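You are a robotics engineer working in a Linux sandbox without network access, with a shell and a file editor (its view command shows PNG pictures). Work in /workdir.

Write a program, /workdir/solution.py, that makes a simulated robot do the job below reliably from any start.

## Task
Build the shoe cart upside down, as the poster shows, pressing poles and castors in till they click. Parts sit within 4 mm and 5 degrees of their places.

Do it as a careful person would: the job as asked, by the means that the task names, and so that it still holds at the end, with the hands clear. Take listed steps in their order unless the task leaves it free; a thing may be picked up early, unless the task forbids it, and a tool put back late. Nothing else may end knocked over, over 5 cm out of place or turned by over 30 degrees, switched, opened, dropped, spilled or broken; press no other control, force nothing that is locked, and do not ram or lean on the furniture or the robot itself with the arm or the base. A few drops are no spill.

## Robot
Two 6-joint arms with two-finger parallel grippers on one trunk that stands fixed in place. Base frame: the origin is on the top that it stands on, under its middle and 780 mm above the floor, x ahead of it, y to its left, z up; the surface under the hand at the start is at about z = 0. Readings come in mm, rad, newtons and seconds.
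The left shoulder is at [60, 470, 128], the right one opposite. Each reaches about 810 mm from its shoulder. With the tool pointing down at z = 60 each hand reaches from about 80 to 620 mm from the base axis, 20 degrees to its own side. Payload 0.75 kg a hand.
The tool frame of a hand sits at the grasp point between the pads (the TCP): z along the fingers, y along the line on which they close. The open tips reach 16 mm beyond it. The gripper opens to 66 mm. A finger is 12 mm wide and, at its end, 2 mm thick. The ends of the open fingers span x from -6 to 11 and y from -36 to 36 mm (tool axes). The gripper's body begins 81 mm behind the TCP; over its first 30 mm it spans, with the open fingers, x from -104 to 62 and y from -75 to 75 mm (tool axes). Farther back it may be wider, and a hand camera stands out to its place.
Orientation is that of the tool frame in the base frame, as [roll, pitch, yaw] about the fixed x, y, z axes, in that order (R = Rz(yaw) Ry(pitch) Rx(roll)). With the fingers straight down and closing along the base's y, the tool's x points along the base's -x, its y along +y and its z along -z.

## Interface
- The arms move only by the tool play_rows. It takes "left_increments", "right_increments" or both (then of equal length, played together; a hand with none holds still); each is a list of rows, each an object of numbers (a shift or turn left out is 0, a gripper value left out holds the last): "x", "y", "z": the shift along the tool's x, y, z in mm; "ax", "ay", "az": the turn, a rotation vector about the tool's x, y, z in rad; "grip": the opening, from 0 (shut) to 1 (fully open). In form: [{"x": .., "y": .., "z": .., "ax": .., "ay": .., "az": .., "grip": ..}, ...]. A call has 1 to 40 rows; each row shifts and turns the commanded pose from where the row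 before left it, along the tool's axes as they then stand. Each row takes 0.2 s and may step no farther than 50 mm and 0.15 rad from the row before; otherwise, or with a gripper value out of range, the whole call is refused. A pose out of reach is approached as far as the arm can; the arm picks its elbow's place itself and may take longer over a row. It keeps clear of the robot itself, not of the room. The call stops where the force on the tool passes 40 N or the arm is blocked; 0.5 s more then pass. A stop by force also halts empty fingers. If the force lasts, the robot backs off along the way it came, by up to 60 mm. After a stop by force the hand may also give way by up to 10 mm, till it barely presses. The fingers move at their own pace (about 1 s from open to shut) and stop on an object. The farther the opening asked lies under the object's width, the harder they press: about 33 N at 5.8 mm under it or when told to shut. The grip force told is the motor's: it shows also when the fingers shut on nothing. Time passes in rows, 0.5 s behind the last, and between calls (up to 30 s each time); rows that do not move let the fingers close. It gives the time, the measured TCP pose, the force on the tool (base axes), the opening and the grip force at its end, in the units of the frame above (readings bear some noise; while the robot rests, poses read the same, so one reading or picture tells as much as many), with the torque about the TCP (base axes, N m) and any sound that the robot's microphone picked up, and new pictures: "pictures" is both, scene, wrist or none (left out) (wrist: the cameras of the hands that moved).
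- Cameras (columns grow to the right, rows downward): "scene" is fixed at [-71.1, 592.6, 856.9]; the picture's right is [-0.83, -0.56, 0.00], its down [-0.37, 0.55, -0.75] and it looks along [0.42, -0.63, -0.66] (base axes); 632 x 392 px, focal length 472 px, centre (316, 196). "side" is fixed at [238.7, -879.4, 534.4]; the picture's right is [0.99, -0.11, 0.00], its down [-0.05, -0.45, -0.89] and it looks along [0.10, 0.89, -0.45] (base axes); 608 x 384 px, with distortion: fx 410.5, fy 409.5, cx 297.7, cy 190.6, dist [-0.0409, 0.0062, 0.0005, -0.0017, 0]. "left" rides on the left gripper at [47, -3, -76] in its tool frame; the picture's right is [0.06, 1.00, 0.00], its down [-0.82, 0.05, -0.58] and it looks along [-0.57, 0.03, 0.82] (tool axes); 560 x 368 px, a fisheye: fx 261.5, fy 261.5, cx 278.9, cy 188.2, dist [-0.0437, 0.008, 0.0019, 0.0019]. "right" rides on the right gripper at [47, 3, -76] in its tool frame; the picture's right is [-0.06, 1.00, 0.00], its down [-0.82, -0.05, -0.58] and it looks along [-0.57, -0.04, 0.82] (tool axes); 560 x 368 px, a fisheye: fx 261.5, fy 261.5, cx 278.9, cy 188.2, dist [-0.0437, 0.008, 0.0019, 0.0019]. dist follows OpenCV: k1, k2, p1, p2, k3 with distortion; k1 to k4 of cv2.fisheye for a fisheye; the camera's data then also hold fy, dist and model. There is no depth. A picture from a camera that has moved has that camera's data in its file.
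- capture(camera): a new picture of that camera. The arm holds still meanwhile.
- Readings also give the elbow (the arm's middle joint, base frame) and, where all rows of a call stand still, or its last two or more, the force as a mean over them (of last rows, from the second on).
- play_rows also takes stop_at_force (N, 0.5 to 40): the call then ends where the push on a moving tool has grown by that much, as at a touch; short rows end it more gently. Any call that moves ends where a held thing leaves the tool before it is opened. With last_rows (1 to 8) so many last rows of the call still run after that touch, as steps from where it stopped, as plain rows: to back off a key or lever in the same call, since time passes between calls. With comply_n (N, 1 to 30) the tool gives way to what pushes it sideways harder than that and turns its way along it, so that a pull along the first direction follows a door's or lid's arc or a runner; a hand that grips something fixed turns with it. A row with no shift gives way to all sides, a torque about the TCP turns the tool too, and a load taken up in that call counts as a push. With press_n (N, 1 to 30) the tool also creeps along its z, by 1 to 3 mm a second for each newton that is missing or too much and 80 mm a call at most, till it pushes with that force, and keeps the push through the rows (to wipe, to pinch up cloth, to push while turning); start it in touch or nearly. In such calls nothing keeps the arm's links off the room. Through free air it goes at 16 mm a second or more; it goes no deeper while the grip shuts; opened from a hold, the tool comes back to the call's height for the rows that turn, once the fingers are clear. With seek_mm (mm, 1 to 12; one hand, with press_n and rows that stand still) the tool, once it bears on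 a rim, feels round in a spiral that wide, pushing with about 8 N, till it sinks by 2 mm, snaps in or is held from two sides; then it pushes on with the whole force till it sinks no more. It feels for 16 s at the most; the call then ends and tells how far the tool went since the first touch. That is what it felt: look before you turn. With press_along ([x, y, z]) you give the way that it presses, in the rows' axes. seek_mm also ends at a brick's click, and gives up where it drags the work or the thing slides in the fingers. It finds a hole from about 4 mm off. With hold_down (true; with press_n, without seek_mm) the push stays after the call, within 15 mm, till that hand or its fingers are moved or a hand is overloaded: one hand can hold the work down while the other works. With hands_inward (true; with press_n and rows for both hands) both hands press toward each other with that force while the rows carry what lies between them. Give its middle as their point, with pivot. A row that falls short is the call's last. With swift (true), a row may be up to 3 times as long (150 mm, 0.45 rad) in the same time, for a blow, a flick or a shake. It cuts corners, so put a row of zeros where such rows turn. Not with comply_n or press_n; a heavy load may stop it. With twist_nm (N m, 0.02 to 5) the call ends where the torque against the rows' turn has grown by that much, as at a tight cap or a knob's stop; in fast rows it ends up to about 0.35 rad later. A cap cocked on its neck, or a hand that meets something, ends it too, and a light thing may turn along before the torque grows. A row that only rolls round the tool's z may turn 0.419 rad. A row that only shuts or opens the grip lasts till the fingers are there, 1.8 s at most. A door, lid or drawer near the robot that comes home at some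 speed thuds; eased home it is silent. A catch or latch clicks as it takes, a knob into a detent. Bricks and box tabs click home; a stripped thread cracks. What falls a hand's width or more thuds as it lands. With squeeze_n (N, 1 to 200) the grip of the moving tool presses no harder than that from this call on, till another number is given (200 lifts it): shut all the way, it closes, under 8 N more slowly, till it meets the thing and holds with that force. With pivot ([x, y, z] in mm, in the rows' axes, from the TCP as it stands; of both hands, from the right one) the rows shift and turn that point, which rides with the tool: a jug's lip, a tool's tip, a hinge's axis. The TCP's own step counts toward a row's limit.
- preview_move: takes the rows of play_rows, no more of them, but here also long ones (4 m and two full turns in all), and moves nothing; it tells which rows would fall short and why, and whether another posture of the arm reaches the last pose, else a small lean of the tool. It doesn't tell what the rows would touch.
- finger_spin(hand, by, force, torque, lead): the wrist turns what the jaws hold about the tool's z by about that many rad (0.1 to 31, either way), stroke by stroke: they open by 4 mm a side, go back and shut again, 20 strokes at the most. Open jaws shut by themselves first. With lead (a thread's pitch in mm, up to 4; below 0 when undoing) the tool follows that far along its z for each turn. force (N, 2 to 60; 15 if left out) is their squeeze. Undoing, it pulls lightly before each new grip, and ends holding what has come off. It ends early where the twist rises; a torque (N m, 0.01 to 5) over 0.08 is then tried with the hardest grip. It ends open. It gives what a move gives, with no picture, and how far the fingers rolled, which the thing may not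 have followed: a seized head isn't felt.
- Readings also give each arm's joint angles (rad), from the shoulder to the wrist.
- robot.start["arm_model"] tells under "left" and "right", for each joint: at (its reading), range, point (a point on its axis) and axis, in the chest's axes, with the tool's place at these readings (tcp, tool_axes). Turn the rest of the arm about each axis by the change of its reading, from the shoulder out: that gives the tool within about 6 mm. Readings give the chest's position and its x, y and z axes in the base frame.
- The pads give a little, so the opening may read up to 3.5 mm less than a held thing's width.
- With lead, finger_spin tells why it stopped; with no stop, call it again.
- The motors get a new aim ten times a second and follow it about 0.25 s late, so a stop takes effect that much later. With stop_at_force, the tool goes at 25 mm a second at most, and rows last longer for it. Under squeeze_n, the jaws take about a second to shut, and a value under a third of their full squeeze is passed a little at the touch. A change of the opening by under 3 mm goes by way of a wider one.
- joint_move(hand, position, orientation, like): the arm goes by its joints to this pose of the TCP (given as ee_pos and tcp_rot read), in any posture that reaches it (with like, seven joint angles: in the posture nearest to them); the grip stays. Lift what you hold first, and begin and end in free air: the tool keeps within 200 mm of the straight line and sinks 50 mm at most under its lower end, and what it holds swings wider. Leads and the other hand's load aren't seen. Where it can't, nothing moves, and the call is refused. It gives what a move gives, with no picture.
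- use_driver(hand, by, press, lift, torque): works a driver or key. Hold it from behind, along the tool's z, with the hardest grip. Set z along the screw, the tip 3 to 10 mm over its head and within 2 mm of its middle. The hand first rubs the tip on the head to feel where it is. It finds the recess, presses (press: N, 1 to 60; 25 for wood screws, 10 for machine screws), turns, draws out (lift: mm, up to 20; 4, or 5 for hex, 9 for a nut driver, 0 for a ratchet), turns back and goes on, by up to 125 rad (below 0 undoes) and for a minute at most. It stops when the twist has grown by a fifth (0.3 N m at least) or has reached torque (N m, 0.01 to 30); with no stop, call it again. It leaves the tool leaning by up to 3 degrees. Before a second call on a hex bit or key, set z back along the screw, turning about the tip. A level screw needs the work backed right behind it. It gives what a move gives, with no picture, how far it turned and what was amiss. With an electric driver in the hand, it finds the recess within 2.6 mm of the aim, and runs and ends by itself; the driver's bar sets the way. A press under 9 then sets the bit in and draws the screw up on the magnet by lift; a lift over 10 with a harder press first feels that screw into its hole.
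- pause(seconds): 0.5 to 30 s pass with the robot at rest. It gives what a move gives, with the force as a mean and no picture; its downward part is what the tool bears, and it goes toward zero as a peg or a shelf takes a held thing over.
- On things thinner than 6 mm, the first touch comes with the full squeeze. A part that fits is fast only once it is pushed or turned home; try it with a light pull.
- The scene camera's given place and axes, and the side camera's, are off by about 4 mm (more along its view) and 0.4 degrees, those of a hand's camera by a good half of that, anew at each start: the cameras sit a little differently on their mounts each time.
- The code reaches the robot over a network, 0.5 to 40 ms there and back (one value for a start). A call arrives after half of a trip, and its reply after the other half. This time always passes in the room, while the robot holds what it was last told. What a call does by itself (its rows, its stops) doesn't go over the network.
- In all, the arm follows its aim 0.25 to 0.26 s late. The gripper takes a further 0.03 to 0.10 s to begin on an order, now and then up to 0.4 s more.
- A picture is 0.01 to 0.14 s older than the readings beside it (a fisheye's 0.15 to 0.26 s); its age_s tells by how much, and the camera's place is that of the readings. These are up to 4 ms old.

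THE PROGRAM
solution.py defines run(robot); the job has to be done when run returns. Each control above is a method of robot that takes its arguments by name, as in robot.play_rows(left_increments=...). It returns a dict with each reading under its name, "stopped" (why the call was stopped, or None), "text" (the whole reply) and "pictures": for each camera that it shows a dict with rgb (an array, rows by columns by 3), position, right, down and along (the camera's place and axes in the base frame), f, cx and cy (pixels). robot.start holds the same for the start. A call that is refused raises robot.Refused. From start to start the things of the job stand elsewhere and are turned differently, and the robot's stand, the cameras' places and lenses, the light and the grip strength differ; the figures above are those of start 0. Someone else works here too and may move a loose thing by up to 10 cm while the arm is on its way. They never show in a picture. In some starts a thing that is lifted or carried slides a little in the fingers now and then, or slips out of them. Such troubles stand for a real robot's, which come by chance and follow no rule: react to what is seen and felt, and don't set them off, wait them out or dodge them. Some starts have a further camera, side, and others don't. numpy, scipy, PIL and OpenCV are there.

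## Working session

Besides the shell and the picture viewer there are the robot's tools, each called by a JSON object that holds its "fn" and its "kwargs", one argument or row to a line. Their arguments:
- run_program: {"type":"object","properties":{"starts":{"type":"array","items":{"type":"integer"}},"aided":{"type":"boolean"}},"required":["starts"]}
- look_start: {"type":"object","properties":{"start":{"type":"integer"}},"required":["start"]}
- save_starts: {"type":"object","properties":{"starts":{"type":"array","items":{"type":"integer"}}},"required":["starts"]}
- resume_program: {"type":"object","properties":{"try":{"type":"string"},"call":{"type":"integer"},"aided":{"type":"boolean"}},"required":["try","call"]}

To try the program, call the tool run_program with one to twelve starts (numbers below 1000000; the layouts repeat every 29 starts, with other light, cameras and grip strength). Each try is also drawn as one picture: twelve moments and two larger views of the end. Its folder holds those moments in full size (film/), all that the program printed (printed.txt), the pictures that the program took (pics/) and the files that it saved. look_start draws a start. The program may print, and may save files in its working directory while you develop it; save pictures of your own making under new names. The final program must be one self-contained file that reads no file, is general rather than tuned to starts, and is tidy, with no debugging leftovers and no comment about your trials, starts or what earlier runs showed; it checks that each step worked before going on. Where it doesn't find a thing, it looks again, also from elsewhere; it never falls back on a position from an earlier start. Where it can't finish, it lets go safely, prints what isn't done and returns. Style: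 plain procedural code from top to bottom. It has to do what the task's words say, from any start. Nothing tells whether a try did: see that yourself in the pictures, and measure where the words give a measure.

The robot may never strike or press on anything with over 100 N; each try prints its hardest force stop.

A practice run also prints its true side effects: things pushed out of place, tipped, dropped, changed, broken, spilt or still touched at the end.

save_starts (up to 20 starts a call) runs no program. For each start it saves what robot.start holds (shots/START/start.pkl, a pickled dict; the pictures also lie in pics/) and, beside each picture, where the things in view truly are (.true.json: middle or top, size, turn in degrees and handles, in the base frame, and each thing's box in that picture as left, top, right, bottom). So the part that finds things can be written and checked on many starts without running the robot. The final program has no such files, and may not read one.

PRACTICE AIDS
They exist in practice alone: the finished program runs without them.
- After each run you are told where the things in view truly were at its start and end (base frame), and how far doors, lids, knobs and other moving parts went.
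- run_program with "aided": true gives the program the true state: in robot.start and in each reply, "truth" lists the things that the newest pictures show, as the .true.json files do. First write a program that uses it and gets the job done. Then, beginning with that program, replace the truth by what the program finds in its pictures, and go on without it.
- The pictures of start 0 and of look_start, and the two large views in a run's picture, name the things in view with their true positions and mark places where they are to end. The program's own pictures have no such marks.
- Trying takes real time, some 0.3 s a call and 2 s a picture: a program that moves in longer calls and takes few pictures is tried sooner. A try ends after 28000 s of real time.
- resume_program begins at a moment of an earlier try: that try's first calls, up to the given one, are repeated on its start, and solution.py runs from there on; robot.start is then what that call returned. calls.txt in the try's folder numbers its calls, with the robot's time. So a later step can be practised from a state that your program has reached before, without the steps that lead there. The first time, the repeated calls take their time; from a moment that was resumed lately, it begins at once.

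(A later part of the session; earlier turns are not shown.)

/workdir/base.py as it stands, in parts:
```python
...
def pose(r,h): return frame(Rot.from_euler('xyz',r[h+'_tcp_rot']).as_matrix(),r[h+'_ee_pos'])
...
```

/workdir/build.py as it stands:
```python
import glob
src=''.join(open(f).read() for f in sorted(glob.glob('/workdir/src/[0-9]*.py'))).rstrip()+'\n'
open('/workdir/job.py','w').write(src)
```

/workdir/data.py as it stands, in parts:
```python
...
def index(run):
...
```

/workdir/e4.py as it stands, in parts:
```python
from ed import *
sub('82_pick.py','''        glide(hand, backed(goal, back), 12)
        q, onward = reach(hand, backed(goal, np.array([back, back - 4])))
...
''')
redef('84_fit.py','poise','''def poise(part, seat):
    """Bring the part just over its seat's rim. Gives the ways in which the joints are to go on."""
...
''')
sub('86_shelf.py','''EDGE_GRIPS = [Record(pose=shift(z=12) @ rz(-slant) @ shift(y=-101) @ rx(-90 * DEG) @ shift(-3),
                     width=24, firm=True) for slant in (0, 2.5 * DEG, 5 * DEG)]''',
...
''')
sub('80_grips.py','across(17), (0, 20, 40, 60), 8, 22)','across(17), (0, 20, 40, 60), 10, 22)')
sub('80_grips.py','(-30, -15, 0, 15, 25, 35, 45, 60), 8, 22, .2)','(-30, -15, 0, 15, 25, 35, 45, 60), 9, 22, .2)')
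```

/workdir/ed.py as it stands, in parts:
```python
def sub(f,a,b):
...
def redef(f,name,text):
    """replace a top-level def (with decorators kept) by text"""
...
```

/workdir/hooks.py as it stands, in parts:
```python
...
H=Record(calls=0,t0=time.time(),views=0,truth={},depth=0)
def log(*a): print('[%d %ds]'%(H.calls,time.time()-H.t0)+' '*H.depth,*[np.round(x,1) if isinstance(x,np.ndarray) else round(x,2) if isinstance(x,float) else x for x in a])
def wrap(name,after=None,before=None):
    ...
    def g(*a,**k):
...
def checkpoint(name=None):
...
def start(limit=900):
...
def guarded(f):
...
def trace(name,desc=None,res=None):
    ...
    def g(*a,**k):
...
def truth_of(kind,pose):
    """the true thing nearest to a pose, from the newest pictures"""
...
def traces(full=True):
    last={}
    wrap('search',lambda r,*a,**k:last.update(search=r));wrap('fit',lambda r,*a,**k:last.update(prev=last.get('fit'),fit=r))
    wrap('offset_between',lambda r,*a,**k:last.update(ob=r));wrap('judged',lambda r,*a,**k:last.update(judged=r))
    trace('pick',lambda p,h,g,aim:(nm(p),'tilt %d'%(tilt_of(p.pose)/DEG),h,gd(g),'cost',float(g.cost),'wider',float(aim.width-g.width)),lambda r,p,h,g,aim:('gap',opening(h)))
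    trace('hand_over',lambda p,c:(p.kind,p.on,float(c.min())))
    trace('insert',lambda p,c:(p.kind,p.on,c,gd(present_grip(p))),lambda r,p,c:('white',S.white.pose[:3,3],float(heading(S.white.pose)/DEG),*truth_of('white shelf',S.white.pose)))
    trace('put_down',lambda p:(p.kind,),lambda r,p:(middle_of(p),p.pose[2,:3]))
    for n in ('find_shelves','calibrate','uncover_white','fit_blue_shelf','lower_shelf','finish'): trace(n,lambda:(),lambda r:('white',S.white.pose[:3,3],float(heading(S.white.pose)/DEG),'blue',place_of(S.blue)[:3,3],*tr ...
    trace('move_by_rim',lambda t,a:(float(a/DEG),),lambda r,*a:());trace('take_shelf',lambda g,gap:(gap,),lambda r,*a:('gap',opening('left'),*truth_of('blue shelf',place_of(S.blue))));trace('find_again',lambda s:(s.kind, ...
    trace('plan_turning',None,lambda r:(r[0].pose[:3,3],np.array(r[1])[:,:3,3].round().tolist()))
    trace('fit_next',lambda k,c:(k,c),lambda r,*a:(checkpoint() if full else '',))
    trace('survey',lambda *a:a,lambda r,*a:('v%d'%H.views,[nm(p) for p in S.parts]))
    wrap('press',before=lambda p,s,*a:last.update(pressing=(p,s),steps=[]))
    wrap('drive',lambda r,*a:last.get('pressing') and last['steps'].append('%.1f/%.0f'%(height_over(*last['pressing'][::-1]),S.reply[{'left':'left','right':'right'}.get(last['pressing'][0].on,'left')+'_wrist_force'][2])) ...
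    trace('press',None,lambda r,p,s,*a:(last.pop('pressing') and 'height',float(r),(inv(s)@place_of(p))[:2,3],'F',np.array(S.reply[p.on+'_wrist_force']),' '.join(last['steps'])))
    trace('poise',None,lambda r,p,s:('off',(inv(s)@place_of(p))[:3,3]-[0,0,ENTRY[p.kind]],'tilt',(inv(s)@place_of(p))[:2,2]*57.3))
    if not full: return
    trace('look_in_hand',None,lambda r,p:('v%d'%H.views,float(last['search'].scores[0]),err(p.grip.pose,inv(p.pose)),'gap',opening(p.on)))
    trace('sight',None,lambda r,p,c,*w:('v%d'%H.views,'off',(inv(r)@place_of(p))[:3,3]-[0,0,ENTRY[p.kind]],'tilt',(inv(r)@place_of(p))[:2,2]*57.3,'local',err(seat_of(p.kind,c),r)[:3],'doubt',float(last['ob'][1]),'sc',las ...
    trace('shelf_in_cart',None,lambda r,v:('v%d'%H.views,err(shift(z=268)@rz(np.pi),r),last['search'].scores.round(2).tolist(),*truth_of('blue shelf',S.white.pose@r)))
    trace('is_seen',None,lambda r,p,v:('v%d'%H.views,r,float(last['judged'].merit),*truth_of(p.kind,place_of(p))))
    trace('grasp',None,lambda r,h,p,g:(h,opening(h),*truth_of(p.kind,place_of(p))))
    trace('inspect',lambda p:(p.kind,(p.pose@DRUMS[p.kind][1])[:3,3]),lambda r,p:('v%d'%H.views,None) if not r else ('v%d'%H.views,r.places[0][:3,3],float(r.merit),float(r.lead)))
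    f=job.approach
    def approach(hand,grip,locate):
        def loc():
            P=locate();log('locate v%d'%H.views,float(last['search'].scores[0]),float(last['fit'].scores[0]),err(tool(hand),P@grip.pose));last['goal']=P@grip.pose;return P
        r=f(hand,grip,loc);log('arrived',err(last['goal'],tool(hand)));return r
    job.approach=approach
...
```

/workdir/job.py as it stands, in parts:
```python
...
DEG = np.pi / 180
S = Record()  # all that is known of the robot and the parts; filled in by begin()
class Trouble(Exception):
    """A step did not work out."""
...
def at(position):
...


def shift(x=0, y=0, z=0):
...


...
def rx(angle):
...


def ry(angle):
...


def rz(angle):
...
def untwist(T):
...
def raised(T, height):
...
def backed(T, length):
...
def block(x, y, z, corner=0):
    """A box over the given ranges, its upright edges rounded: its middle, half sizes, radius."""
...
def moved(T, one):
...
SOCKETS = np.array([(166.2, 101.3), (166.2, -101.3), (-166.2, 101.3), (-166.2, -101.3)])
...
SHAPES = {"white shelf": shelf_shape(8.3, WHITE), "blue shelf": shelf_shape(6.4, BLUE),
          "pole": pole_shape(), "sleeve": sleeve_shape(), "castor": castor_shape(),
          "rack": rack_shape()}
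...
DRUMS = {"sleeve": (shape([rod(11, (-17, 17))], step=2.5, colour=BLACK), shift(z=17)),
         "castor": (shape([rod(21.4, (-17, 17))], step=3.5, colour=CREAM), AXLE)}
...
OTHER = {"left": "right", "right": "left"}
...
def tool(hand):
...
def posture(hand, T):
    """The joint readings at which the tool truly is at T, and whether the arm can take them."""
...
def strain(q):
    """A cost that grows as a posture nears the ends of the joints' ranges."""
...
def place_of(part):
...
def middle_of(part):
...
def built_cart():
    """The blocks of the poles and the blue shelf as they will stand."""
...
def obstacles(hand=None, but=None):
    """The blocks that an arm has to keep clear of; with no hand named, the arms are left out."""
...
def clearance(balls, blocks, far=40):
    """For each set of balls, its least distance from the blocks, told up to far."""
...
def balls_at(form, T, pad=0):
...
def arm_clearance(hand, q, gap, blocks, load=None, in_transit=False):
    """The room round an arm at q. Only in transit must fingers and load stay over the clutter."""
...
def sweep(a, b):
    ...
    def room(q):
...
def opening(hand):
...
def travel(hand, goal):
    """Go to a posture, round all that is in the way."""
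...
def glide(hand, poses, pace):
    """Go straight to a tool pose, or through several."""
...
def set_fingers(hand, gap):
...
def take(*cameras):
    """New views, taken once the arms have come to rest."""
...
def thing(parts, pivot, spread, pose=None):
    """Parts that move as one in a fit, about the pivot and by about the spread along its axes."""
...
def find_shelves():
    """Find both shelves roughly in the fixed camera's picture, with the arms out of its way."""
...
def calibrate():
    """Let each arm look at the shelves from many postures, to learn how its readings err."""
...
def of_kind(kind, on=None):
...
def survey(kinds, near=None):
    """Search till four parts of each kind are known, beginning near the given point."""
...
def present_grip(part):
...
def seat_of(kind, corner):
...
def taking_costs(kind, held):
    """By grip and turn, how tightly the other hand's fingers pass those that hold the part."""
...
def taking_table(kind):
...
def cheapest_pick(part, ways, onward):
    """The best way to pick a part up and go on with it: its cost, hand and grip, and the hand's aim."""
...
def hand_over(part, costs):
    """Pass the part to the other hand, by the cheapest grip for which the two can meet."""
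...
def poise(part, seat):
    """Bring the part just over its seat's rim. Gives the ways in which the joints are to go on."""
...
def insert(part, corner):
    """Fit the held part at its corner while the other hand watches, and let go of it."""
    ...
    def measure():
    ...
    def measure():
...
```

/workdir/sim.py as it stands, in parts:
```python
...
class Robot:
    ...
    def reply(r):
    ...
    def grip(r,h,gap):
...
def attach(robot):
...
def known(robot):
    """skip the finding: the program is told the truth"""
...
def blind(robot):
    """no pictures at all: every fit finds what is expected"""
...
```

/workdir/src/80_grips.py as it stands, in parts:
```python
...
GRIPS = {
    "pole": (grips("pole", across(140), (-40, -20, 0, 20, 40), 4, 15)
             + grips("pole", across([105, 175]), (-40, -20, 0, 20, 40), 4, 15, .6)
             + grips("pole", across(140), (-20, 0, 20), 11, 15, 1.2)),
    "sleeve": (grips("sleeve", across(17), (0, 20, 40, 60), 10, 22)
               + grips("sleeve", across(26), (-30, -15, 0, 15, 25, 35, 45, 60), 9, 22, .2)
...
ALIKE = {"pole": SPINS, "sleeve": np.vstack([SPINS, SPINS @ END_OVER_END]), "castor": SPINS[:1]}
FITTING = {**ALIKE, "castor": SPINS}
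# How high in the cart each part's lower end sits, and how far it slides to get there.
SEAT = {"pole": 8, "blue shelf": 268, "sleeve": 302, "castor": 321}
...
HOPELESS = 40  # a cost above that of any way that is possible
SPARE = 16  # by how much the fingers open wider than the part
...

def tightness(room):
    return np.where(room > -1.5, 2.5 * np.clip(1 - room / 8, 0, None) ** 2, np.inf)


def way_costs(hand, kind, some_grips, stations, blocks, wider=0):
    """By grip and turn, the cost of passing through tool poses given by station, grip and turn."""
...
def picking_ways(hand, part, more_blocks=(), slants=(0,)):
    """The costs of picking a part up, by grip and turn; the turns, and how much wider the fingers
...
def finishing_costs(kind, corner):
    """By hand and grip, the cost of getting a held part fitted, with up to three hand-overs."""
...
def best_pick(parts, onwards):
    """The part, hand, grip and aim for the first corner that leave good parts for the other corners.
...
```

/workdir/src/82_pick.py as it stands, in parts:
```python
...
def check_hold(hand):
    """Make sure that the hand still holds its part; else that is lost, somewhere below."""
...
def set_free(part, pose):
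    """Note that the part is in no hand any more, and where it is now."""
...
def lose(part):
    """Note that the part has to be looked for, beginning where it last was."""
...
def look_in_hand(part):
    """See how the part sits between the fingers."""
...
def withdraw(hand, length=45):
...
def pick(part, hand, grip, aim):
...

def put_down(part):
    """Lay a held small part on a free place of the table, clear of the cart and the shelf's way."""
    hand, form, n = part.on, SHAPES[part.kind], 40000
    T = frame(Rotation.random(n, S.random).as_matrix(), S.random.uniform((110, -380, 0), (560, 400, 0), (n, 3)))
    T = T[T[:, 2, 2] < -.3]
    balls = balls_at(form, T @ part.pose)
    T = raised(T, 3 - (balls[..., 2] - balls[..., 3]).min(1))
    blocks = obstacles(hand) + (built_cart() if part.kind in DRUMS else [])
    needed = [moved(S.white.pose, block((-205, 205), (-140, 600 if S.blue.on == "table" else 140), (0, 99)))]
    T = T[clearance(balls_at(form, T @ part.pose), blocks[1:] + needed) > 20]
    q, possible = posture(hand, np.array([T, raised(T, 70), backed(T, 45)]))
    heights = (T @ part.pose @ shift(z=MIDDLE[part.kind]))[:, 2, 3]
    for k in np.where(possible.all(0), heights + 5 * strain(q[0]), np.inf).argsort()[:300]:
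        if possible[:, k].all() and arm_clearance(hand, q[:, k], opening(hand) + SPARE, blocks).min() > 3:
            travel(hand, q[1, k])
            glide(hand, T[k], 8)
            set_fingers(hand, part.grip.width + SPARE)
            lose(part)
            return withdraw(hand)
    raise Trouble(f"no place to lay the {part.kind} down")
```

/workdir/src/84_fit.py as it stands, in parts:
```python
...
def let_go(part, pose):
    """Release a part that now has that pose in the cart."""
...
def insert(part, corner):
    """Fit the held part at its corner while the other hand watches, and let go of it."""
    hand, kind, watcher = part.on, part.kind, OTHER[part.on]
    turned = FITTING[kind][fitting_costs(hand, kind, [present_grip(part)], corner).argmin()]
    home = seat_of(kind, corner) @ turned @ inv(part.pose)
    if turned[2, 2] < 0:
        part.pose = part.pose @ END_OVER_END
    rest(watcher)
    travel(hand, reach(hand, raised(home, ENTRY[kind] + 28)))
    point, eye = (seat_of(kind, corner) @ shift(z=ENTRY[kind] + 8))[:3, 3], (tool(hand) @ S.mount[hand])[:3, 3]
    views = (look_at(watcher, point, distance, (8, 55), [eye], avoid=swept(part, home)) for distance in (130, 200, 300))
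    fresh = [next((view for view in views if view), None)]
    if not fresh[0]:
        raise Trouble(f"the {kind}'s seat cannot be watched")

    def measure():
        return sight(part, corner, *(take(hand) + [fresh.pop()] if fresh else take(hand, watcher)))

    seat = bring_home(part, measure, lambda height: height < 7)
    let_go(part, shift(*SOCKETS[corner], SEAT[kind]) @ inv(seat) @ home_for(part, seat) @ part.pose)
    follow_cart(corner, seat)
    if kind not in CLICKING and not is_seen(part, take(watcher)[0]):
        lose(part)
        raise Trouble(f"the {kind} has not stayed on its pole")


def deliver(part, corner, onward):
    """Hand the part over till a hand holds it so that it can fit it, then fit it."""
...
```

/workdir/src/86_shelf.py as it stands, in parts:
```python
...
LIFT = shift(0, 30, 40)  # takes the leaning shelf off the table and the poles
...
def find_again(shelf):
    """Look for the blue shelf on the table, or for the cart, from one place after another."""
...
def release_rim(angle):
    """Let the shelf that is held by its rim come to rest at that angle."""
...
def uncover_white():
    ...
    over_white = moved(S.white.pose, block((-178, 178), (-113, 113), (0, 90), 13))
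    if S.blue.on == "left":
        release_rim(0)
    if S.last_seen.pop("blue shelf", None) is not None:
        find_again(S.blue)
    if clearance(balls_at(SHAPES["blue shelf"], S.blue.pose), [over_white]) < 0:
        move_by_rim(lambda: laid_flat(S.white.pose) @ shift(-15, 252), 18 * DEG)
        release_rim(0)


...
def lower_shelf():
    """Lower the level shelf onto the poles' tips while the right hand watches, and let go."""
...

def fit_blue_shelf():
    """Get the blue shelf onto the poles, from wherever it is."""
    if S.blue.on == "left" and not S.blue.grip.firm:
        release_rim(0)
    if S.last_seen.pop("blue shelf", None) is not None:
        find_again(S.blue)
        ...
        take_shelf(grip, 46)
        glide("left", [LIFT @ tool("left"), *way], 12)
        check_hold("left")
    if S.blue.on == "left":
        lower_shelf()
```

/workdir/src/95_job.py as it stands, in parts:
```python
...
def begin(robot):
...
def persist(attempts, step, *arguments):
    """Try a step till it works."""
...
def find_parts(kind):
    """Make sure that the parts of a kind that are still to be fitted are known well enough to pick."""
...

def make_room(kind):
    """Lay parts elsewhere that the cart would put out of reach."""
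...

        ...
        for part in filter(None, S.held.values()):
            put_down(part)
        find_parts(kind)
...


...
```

```bash
cd /workdir && python - <<'EOF'
from ed import *
redef('80_grips.py','tightness','''
def tightness(room):
    """The cost of having so little room. The models are roomy, so a slight overlap is a last resort."""
    return np.where(room > -5, 2.5 * np.clip(1 - room / 8, 0, None) ** 2 + 3 * np.clip(-1 - room, 0, None), np.inf)
''')
sub('80_grips.py','''# How high in the cart each''','''# How each may be set down on the table, the steadiest way first.
RESTING = {"pole": [ry(90 * DEG)], "sleeve": [np.eye(4), ry(90 * DEG)],
           "castor": [ry(52 * DEG), rx(90 * DEG), rx(-90 * DEG)]}
# How high in the cart each''')
redef('82_pick.py','put_down','''
def put_down(part):
    """Set a held small part on a free place of the table, clear of the cart and the shelf's way."""
    hand, kind, n = part.on, part.kind, 40000
    way, lean = S.random.integers(len(RESTING[kind]), size=n), S.random.random(n) ** 2 * 80 * DEG
    poses = (at(S.random.uniform((110, -380, 0), (560, 400, 0), (n, 3))) @ rz(S.random.uniform(0, 7, n)) @ rx(lean)
             @ rz(S.random.uniform(0, 7, n)) @ np.array(RESTING[kind])[way] @ S.random.choice(ALIKE[kind], n))
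    balls = balls_at(SHAPES[kind], poses)
    poses = raised(poses, 2 - (balls[..., 2] - balls[..., 3]).min(1))
    T = poses @ inv(part.pose)
    q, possible = posture(hand, np.array([T, raised(T, 70), backed(T, 45)]))
    some = np.flatnonzero(possible.all(0) & (T[:, 2, 2] < -.3) & (sweep(q, q[0]).max(0) < 300))
    blocks = obstacles(hand) + (built_cart() if kind in DRUMS else [])
    needed = [moved(S.white.pose, block((-205, 205), (-140, 600 if S.blue.on == "table" else 140), (0, 99)))]
    free = clearance(balls_at(SHAPES[kind], poses[some]), blocks[1:] + needed, 60)
    costs = 8 * lean[some] + way[some] + strain(q[0, some]) + (60 - free) / 12 + HOPELESS * (free < 20)
    some, costs = some[costs.argsort()[:1500]], np.sort(costs)[:1500]
    costs += tightness(arm_clearance(hand, q[:, some], opening(hand) + SPARE, blocks).min(0) - 3)
    if costs.min(initial=HOPELESS) >= HOPELESS:
        raise Trouble(f"no place to lay the {kind} down")
    best = some[costs.argmin()]
    travel(hand, q[1, best])
    glide(hand, T[best], 8)
    set_fingers(hand, part.grip.width + SPARE)
    lose(part)
    withdraw(hand)
''')
sub('84_fit.py','''    let_go(part, shift(*SOCKETS[corner]''','''    part.corner = corner
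    let_go(part, shift(*SOCKETS[corner]''')
sub('86_shelf.py','''        glide("left", [LIFT @ tool("left"), *way], 12)
        check_hold("left")
    if S.blue.on == "left":
        lower_shelf()
''','''        S.blue.way = [tool("left"), LIFT @ tool("left"), *way]
        glide("left", S.blue.way[1:], 12)
        check_hold("left")
    if S.blue.on == "left":
        lower_shelf()
''')
sub('86_shelf.py','''    if S.blue.on == "left" and not S.blue.grip.firm:
        release_rim(0)
''','''    if S.blue.on == "left":
        S.blue.misses += 1
        if not S.blue.grip.firm or S.blue.misses % 2 == 0:
            set_shelf_down()
''')
sub('86_shelf.py','''def fit_blue_shelf():''','''def set_shelf_down():
    """Take the held shelf back the way it has come."""
    if not S.blue.grip.firm:
        return release_rim(0)
    way = np.array(S.blue.way)
    come = norm(untwist(inv(way) @ tool("left")) * [1, 1, 1, 150, 150, 150], axis=1).argmin()
    glide("left", way[come::-1], 10)
    set_fingers("left", 46)
    set_free(S.blue, place_of(S.blue))
    withdraw("left")


def fit_blue_shelf():''')
s=open('src/95_job.py').read()
a=s.index('def make_room(');
s=s[:a]+'''def empty_hands():
    for part in list(filter(None, S.held.values())):
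        set_shelf_down() if part is S.blue else put_down(part)


def make_room(kind):
    """Lay parts elsewhere that the cart would put out of reach, even if it creeps a little."""
    cart = built_cart() + [moved(shift(x=10), one) for one in built_cart()]

    def ease(part, more_blocks=()):
        return min(picking_ways(hand, part, more_blocks).costs.min() for hand in OTHER)

    for _ in range(4):
        empty_hands()
        find_parts(kind)
        awkward = [p for p in of_kind(kind) if ease(p, cart) > 5 and ease(p, cart) > ease(p) + 2.5]
        if not awkward:
            return
        pick(*best_pick(awkward, [{hand: np.zeros(len(GRIPS[kind])) for hand in OTHER}] * len(awkward)))
    empty_hands()


def open_corners(kind):
    """The far corners come first, as parts at the near ones would be in the way."""
    return [corner for corner in range(4) if corner not in [p.corner for p in of_kind(kind, "cart")]]


def fit_next(kind):
    """Fit a part of that kind at the first of the corners that are still open."""
    if S.last_seen.pop("white shelf", None) is not None:
        find_again(S.white)
    part, corners = S.held["left"] or S.held["right"], open_corners(kind)
    if part:
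        part.misses += 1
        if part.misses % 3 == 0 or part.kind != kind:
            empty_hands()
            part = None
    onwards = [finishing_costs(kind, corner) for corner in corners]
    if part:
        look_in_hand(part)
    else:
        find_parts(kind)
        part, *way = best_pick(of_kind(kind, "table"), onwards)
        pick(part, *way)
    deliver(part, corners[0], onwards[0])


def missing():
    """The kinds of part that are not all on the cart yet, in the poster's order."""
    return [kind for kind in SEAT if (S.blue.on != "cart" if kind == "blue shelf" else open_corners(kind))]


def build_on():
    kind = missing()[0]
    fit_blue_shelf() if kind == "blue shelf" else fit_next(kind)


def prepare():
    find_shelves()
    calibrate()
    survey(("pole", "castor", "sleeve"))
    S.clutter_height = 45


def run(robot):
    begin(robot)
    try:
        prepare()
        persist(3, uncover_white)
        for kind in DRUMS:
            persist(5, make_room, kind)
        for _ in range(20):
            if missing():
                persist(9, build_on)
    except Trouble as trouble:
        print("giving up:", trouble)
    for step, *arguments in ([empty_hands], [rest, "left"], [rest, "right"]):
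        try:
            persist(2, step, *arguments)
        except Trouble as trouble:
            print(trouble)
    print("not fitted yet: " + ", ".join(missing()) if missing() else "the cart is built")
'''
open('src/95_job.py','w').write(s)
s=open('hooks.py').read()
s=s.replace("'lower_shelf','finish')","'lower_shelf','set_shelf_down')").replace("trace('fit_next',lambda k,c:(k,c),","trace('fit_next',lambda k:(k,open_corners(k)),")
open('hooks.py','w').write(s)
EOF
python build.py; time bash dryall.sh blind 26 18 5 25
```

```text
== 26: 3 hand-overs; RSS 222; miss 1.4 1.5 0.9 1.1 1.9 1.4 1.5 0.7 0.6 7.2 1.3 0.2 1.7 9.1 9.3 9. 10.2 8.6 9.1 8.9 8.9 8.7 10.2 8.8 8.9 9. 9. 8.7 10.1 8.7 8.9 8.8 8.8 8.6 10. 8.6 8.8 1.8 0.8 0.5 1.2 
      2 trying again: the castor does not go home
      1    LET GO castor [391. 280.  15.]
      2 trying again: the castor does not go home
      1    LET GO castor [472. 369.  14.]
== 18: 5 hand-overs; RSS 210; miss 0.8 0.7 0.6 1.4 3.  1.6 3.2 1.9 0.6 0.7 0.6 1.8 0.3 0.4 0.3 1.3 
      1    LET GO castor [116. 214.   6.]
== 5: 9 hand-overs; RSS 214; miss 0.4 1.3 0.9 0.8 2.2 1.4 1.9 0.9 0.8 0.7 0.2 1.2 0.5 13.5 13.4 14. 12.6 12.3 13.1 14. 14. 14.6 13.1 12.8 13.9 1. 1.1 1.1 
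      2 trying again: the castor does not go home
      1    LET GO castor [ 139. -153.   18.]
== 25: 4 hand-overs; RSS 209; miss 1.1 0.8 0.7 1. 2.9 1.6 3.1 1.9 0.6 8.5 0.9 8.4 0.6 1.1 0.6 0.7 0.6 0.5 
      1    LET GO castor [ 129. -229.   20.]
real	2m2.585s
user	3m53.194s
sys	0m3.275s
```

```bash
cd /workdir && cat > e5.py <<'EOF'
"""castors into sleeves that stand on the table"""
from hooks import *
def go(robot):
    job.begin(robot);job.prepare();checkpoint()
    sl=[p for p in of_kind('sleeve') if abs(p.pose[2,2])>.9];E=Record(c=0,n=0)
    for p in sl: p.pose=at(middle_of(p))@shift(z=-17)
    job.seat_of=lambda kind,c:sl[c].pose@shift(z=19)
    job.cart_about=lambda pivot,slack,turn:thing([sl[E.c]],pivot,np.repeat([slack,turn],3))
    job.follow_cart=lambda *a:None
    def let_go(part,pose):
        hand=part.on;P=place_of(part);job.set_fingers(hand,part.grip.width+SPARE);set_free(part,P);job.withdraw(hand);part.kind='castor';part.on='cart';part.pose=inv(S.white.pose)@P
        job.take(hand);log('after',*truth_of('castor',P),*truth_of('sleeve',sl[E.c].pose))
    job.let_go=let_go
    pt=job.push_toward
    def push(hand,T,way,force):
        pt(hand,T,way,force);p=S.held[hand];P=place_of(p)
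        log('   step push %.0f'%norm(force),'z %.1f'%(P[2,3]-sl[E.c].pose[2,3]-19),'gap',opening(hand),'F',np.array(S.reply[hand+'_wrist_force']),*truth_of('castor',P),*truth_of('sleeve',sl[E.c].pose)[:3])
    job.push_toward=push
    po,pr=job.poise,job.press;E.off=np.eye(4)
    job.poise=lambda p,s:po(p,s@E.off)
    def press(p,s,way):
        s=s@E.off;E.off=np.eye(4);return pr(p,s,way)
    job.press=press
    def ease(c): return min(finishing_costs('castor',c)[h].min() for h in OTHER)
    free=[c for c in range(len(sl)) if ease(c)<4];log('sleeves',[(middle_of(p).round(),c in free) for c,p in enumerate(sl)])
    def one():
        c=E.c;on=job.finishing_costs('castor',c) if free else {h:np.array([0 if g.firm else 99 for g in GRIPS['castor']]) for h in OTHER}
        if not free: on={h:np.minimum(on[h],(taking_table('castor')+on[OTHER[h]]).min(1)) for h in OTHER}
        part=S.held['left'] or S.held['right']
        if part:
            part.misses+=1
            if part.misses%3==0: job.empty_hands();part=None
            else: job.look_in_hand(part)
        if not part:
            job.find_parts('castor');ps=[p for p in of_kind('castor','table')]
            def hard(p):
                w={h:picking_ways(h,p) for h in OTHER};k=cheapest_pick(p,w,on)[0];return -1 if k>=40 else min(x.costs.min() for x in w.values())+(abs(p.pose[2,1])>.7)*3-5*p.misses
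            part,*way=job.best_pick([max(ps,key=hard)],[on]);job.pick(part,*way)
        if free: job.deliver(part,c,on);free.remove(c)
        else:
            if not part.grip.firm: job.hand_over(part,taking_costs('castor',present_grip(part))+on[OTHER[part.on]][:,None])
            job.put_down(part)
    for n in range(4):
        E.c=min(free,key=ease) if free else 0;a=S.random.uniform(0,7);E.off=shift(5.5*np.cos(a),5.5*np.sin(a)) if n==1 else np.eye(4);log('CASTOR',n,'offset',E.off[:2,3])
        try: job.persist(4,one)
        except Trouble as t: log('gave up',t);job.empty_hands()
        if time.time()-H.t0>1150: break
EOF
cat > solution.py <<'EOF'
import sys;sys.path.insert(0,'/workdir')
from hooks import *
import e5
def run(robot): start(1600);traces();guarded(lambda:e5.go(robot))
EOF
cat > t77.py <<'EOF'
import sys,sim
from hooks import *
import e5
robot=sim.Robot(int(sys.argv[1]),render=False);sim.attach(robot);os.chdir('dry');sim.known(robot);sim.blind(robot);wrap('call',on_call);traces(False)
job.sight=lambda part,corner,*v:job.seat_of(part.kind,corner);job.bring_home=lambda part,measure,ok:(lambda s:(job.press(part,s,job.poise(part,s)),s)[1])(measure())
guarded(lambda:e5.go(robot))
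EOF
timeout 300 python t77.py 3 2>&1 | grep -v "step push" | cut -c1-200 | tail -50
```

```text
[4 0s] CHECKPOINT state_4.pkl
[4 7s] sleeves [(array([ 598., -230.,   17.]), True), (array([598., -99.,  17.]), True), (array([600., -51.,  17.]), True)]
[4 9s] CASTOR 0 offset [0. 0.]
[4 11s] > pick castor@[ 274. -217.   36.] tilt 51 right w35 [12.  0. 61.] z[ 0.  0. -1.] cost 2.0 wider 0.0
   GRASP castor off [ 0.4 -1.3  0.9]
[16 11s] < pick gap 34
[16 11s] > hand_over castor right 5.92
   GRASP castor off [ 1.2  0.6 -0.3]
[33 12s] > hand_over castor left 2.53
   GRASP castor off [ 0.3 -0.1  1.3]
[52 12s] > insert castor right 0 w35 [ 1.  0. 48.] z[ 0.6 -0.  -0.8]
[62 12s]  < poise off [ 0.  -0.3  7.7] tilt [0. 0.]
[68 12s]  < press height -8.58 [ 0.3 -0.3] F [0 0 0] 12.1/0 8.3/0 -0.4/0 -4.5/0 -8.6/0 -8.6/0
   LET GO castor [ 599. -230.    9.]
[72 12s]  after
[72 12s] < insert white [385.   5.   0.] 0.0
[72 13s] CASTOR 1 offset [-2.3  5. ]
[72 14s] > pick castor@[ 193. -112.   18.] tilt 90 right w43 [14.  4. 48.] z[-0.6 -0.8 -0.3] cost 2.5 wider 0.0
   GRASP castor off [-0.4 -0.2  1.1]
[85 14s] < pick gap 42
[85 14s] > hand_over castor right 7.1
   GRASP castor off [ 0.5 -0.5 -0.1]
[102 15s] > hand_over castor left 3.43
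   GRASP castor off [-0.1 -0.3  0.6]
[121 16s] > insert castor right 1 w35 [ 1. -0. 48.] z[ 0.6  0.  -0.8]
[131 16s]  < poise off [-0.1  0.5  8.2] tilt [-0. -0.]
[137 16s]  < press height -7.7 [-0.4  0.4] F [0 0 0] 12.4/0 8.4/0 -0.3/0 -4.0/0 -7.7/0 -7.7/0
   LET GO castor [596. -93.  11.]
[141 16s]  after
[141 16s] < insert white [385.   5.   0.] 0.0
[141 17s] CASTOR 2 offset [0. 0.]
[141 17s] > pick castor@[ 445. -242.   26.] tilt 90 right w7 [ -0. -10.   2.] z[0. 1. 0.] cost 0.8 wider 0.0
   GRASP castor off [0.2 0.1 0.9]
[154 17s] < pick gap 6
[154 17s] > hand_over castor right 9.22
   GRASP castor off [-0.3  0.7  1.2]
[171 18s] > insert castor left 2 w35 [ 0. -0. 47.] z[ 0.9  0.  -0.5]
[181 18s]  < poise off [0.2 0.2 8.3] tilt [-0.  0.]
[187 18s]  < press height -10.03 [-0.3 -0.2] F [0 0 0] 12.0/0 7.5/0 -1.4/0 -5.7/0 -10.0/0 -10.0/0
   LET GO castor [601. -52.   9.]
[191 18s]  after
[191 18s] < insert white [385.   5.   0.] 0.0
[191 18s] CASTOR 3 offset [0. 0.]
[191 19s] > pick castor@[ 275. -153.   48.] tilt 17 right w35 [ 2.  0. 49.] z[ 0.3  0.  -0.9] cost 0.0 wider 0.0
   GRASP castor off [-1.3  1.5  0.8]
[205 19s] < pick gap 34
[205 19s] > put_down castor
   LET GO castor [ 120. -200.    5.]
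[209 19s] < put_down [  88.6 -199.    30.9] [-0.8  0.   0.6]
[209 19s] end
```

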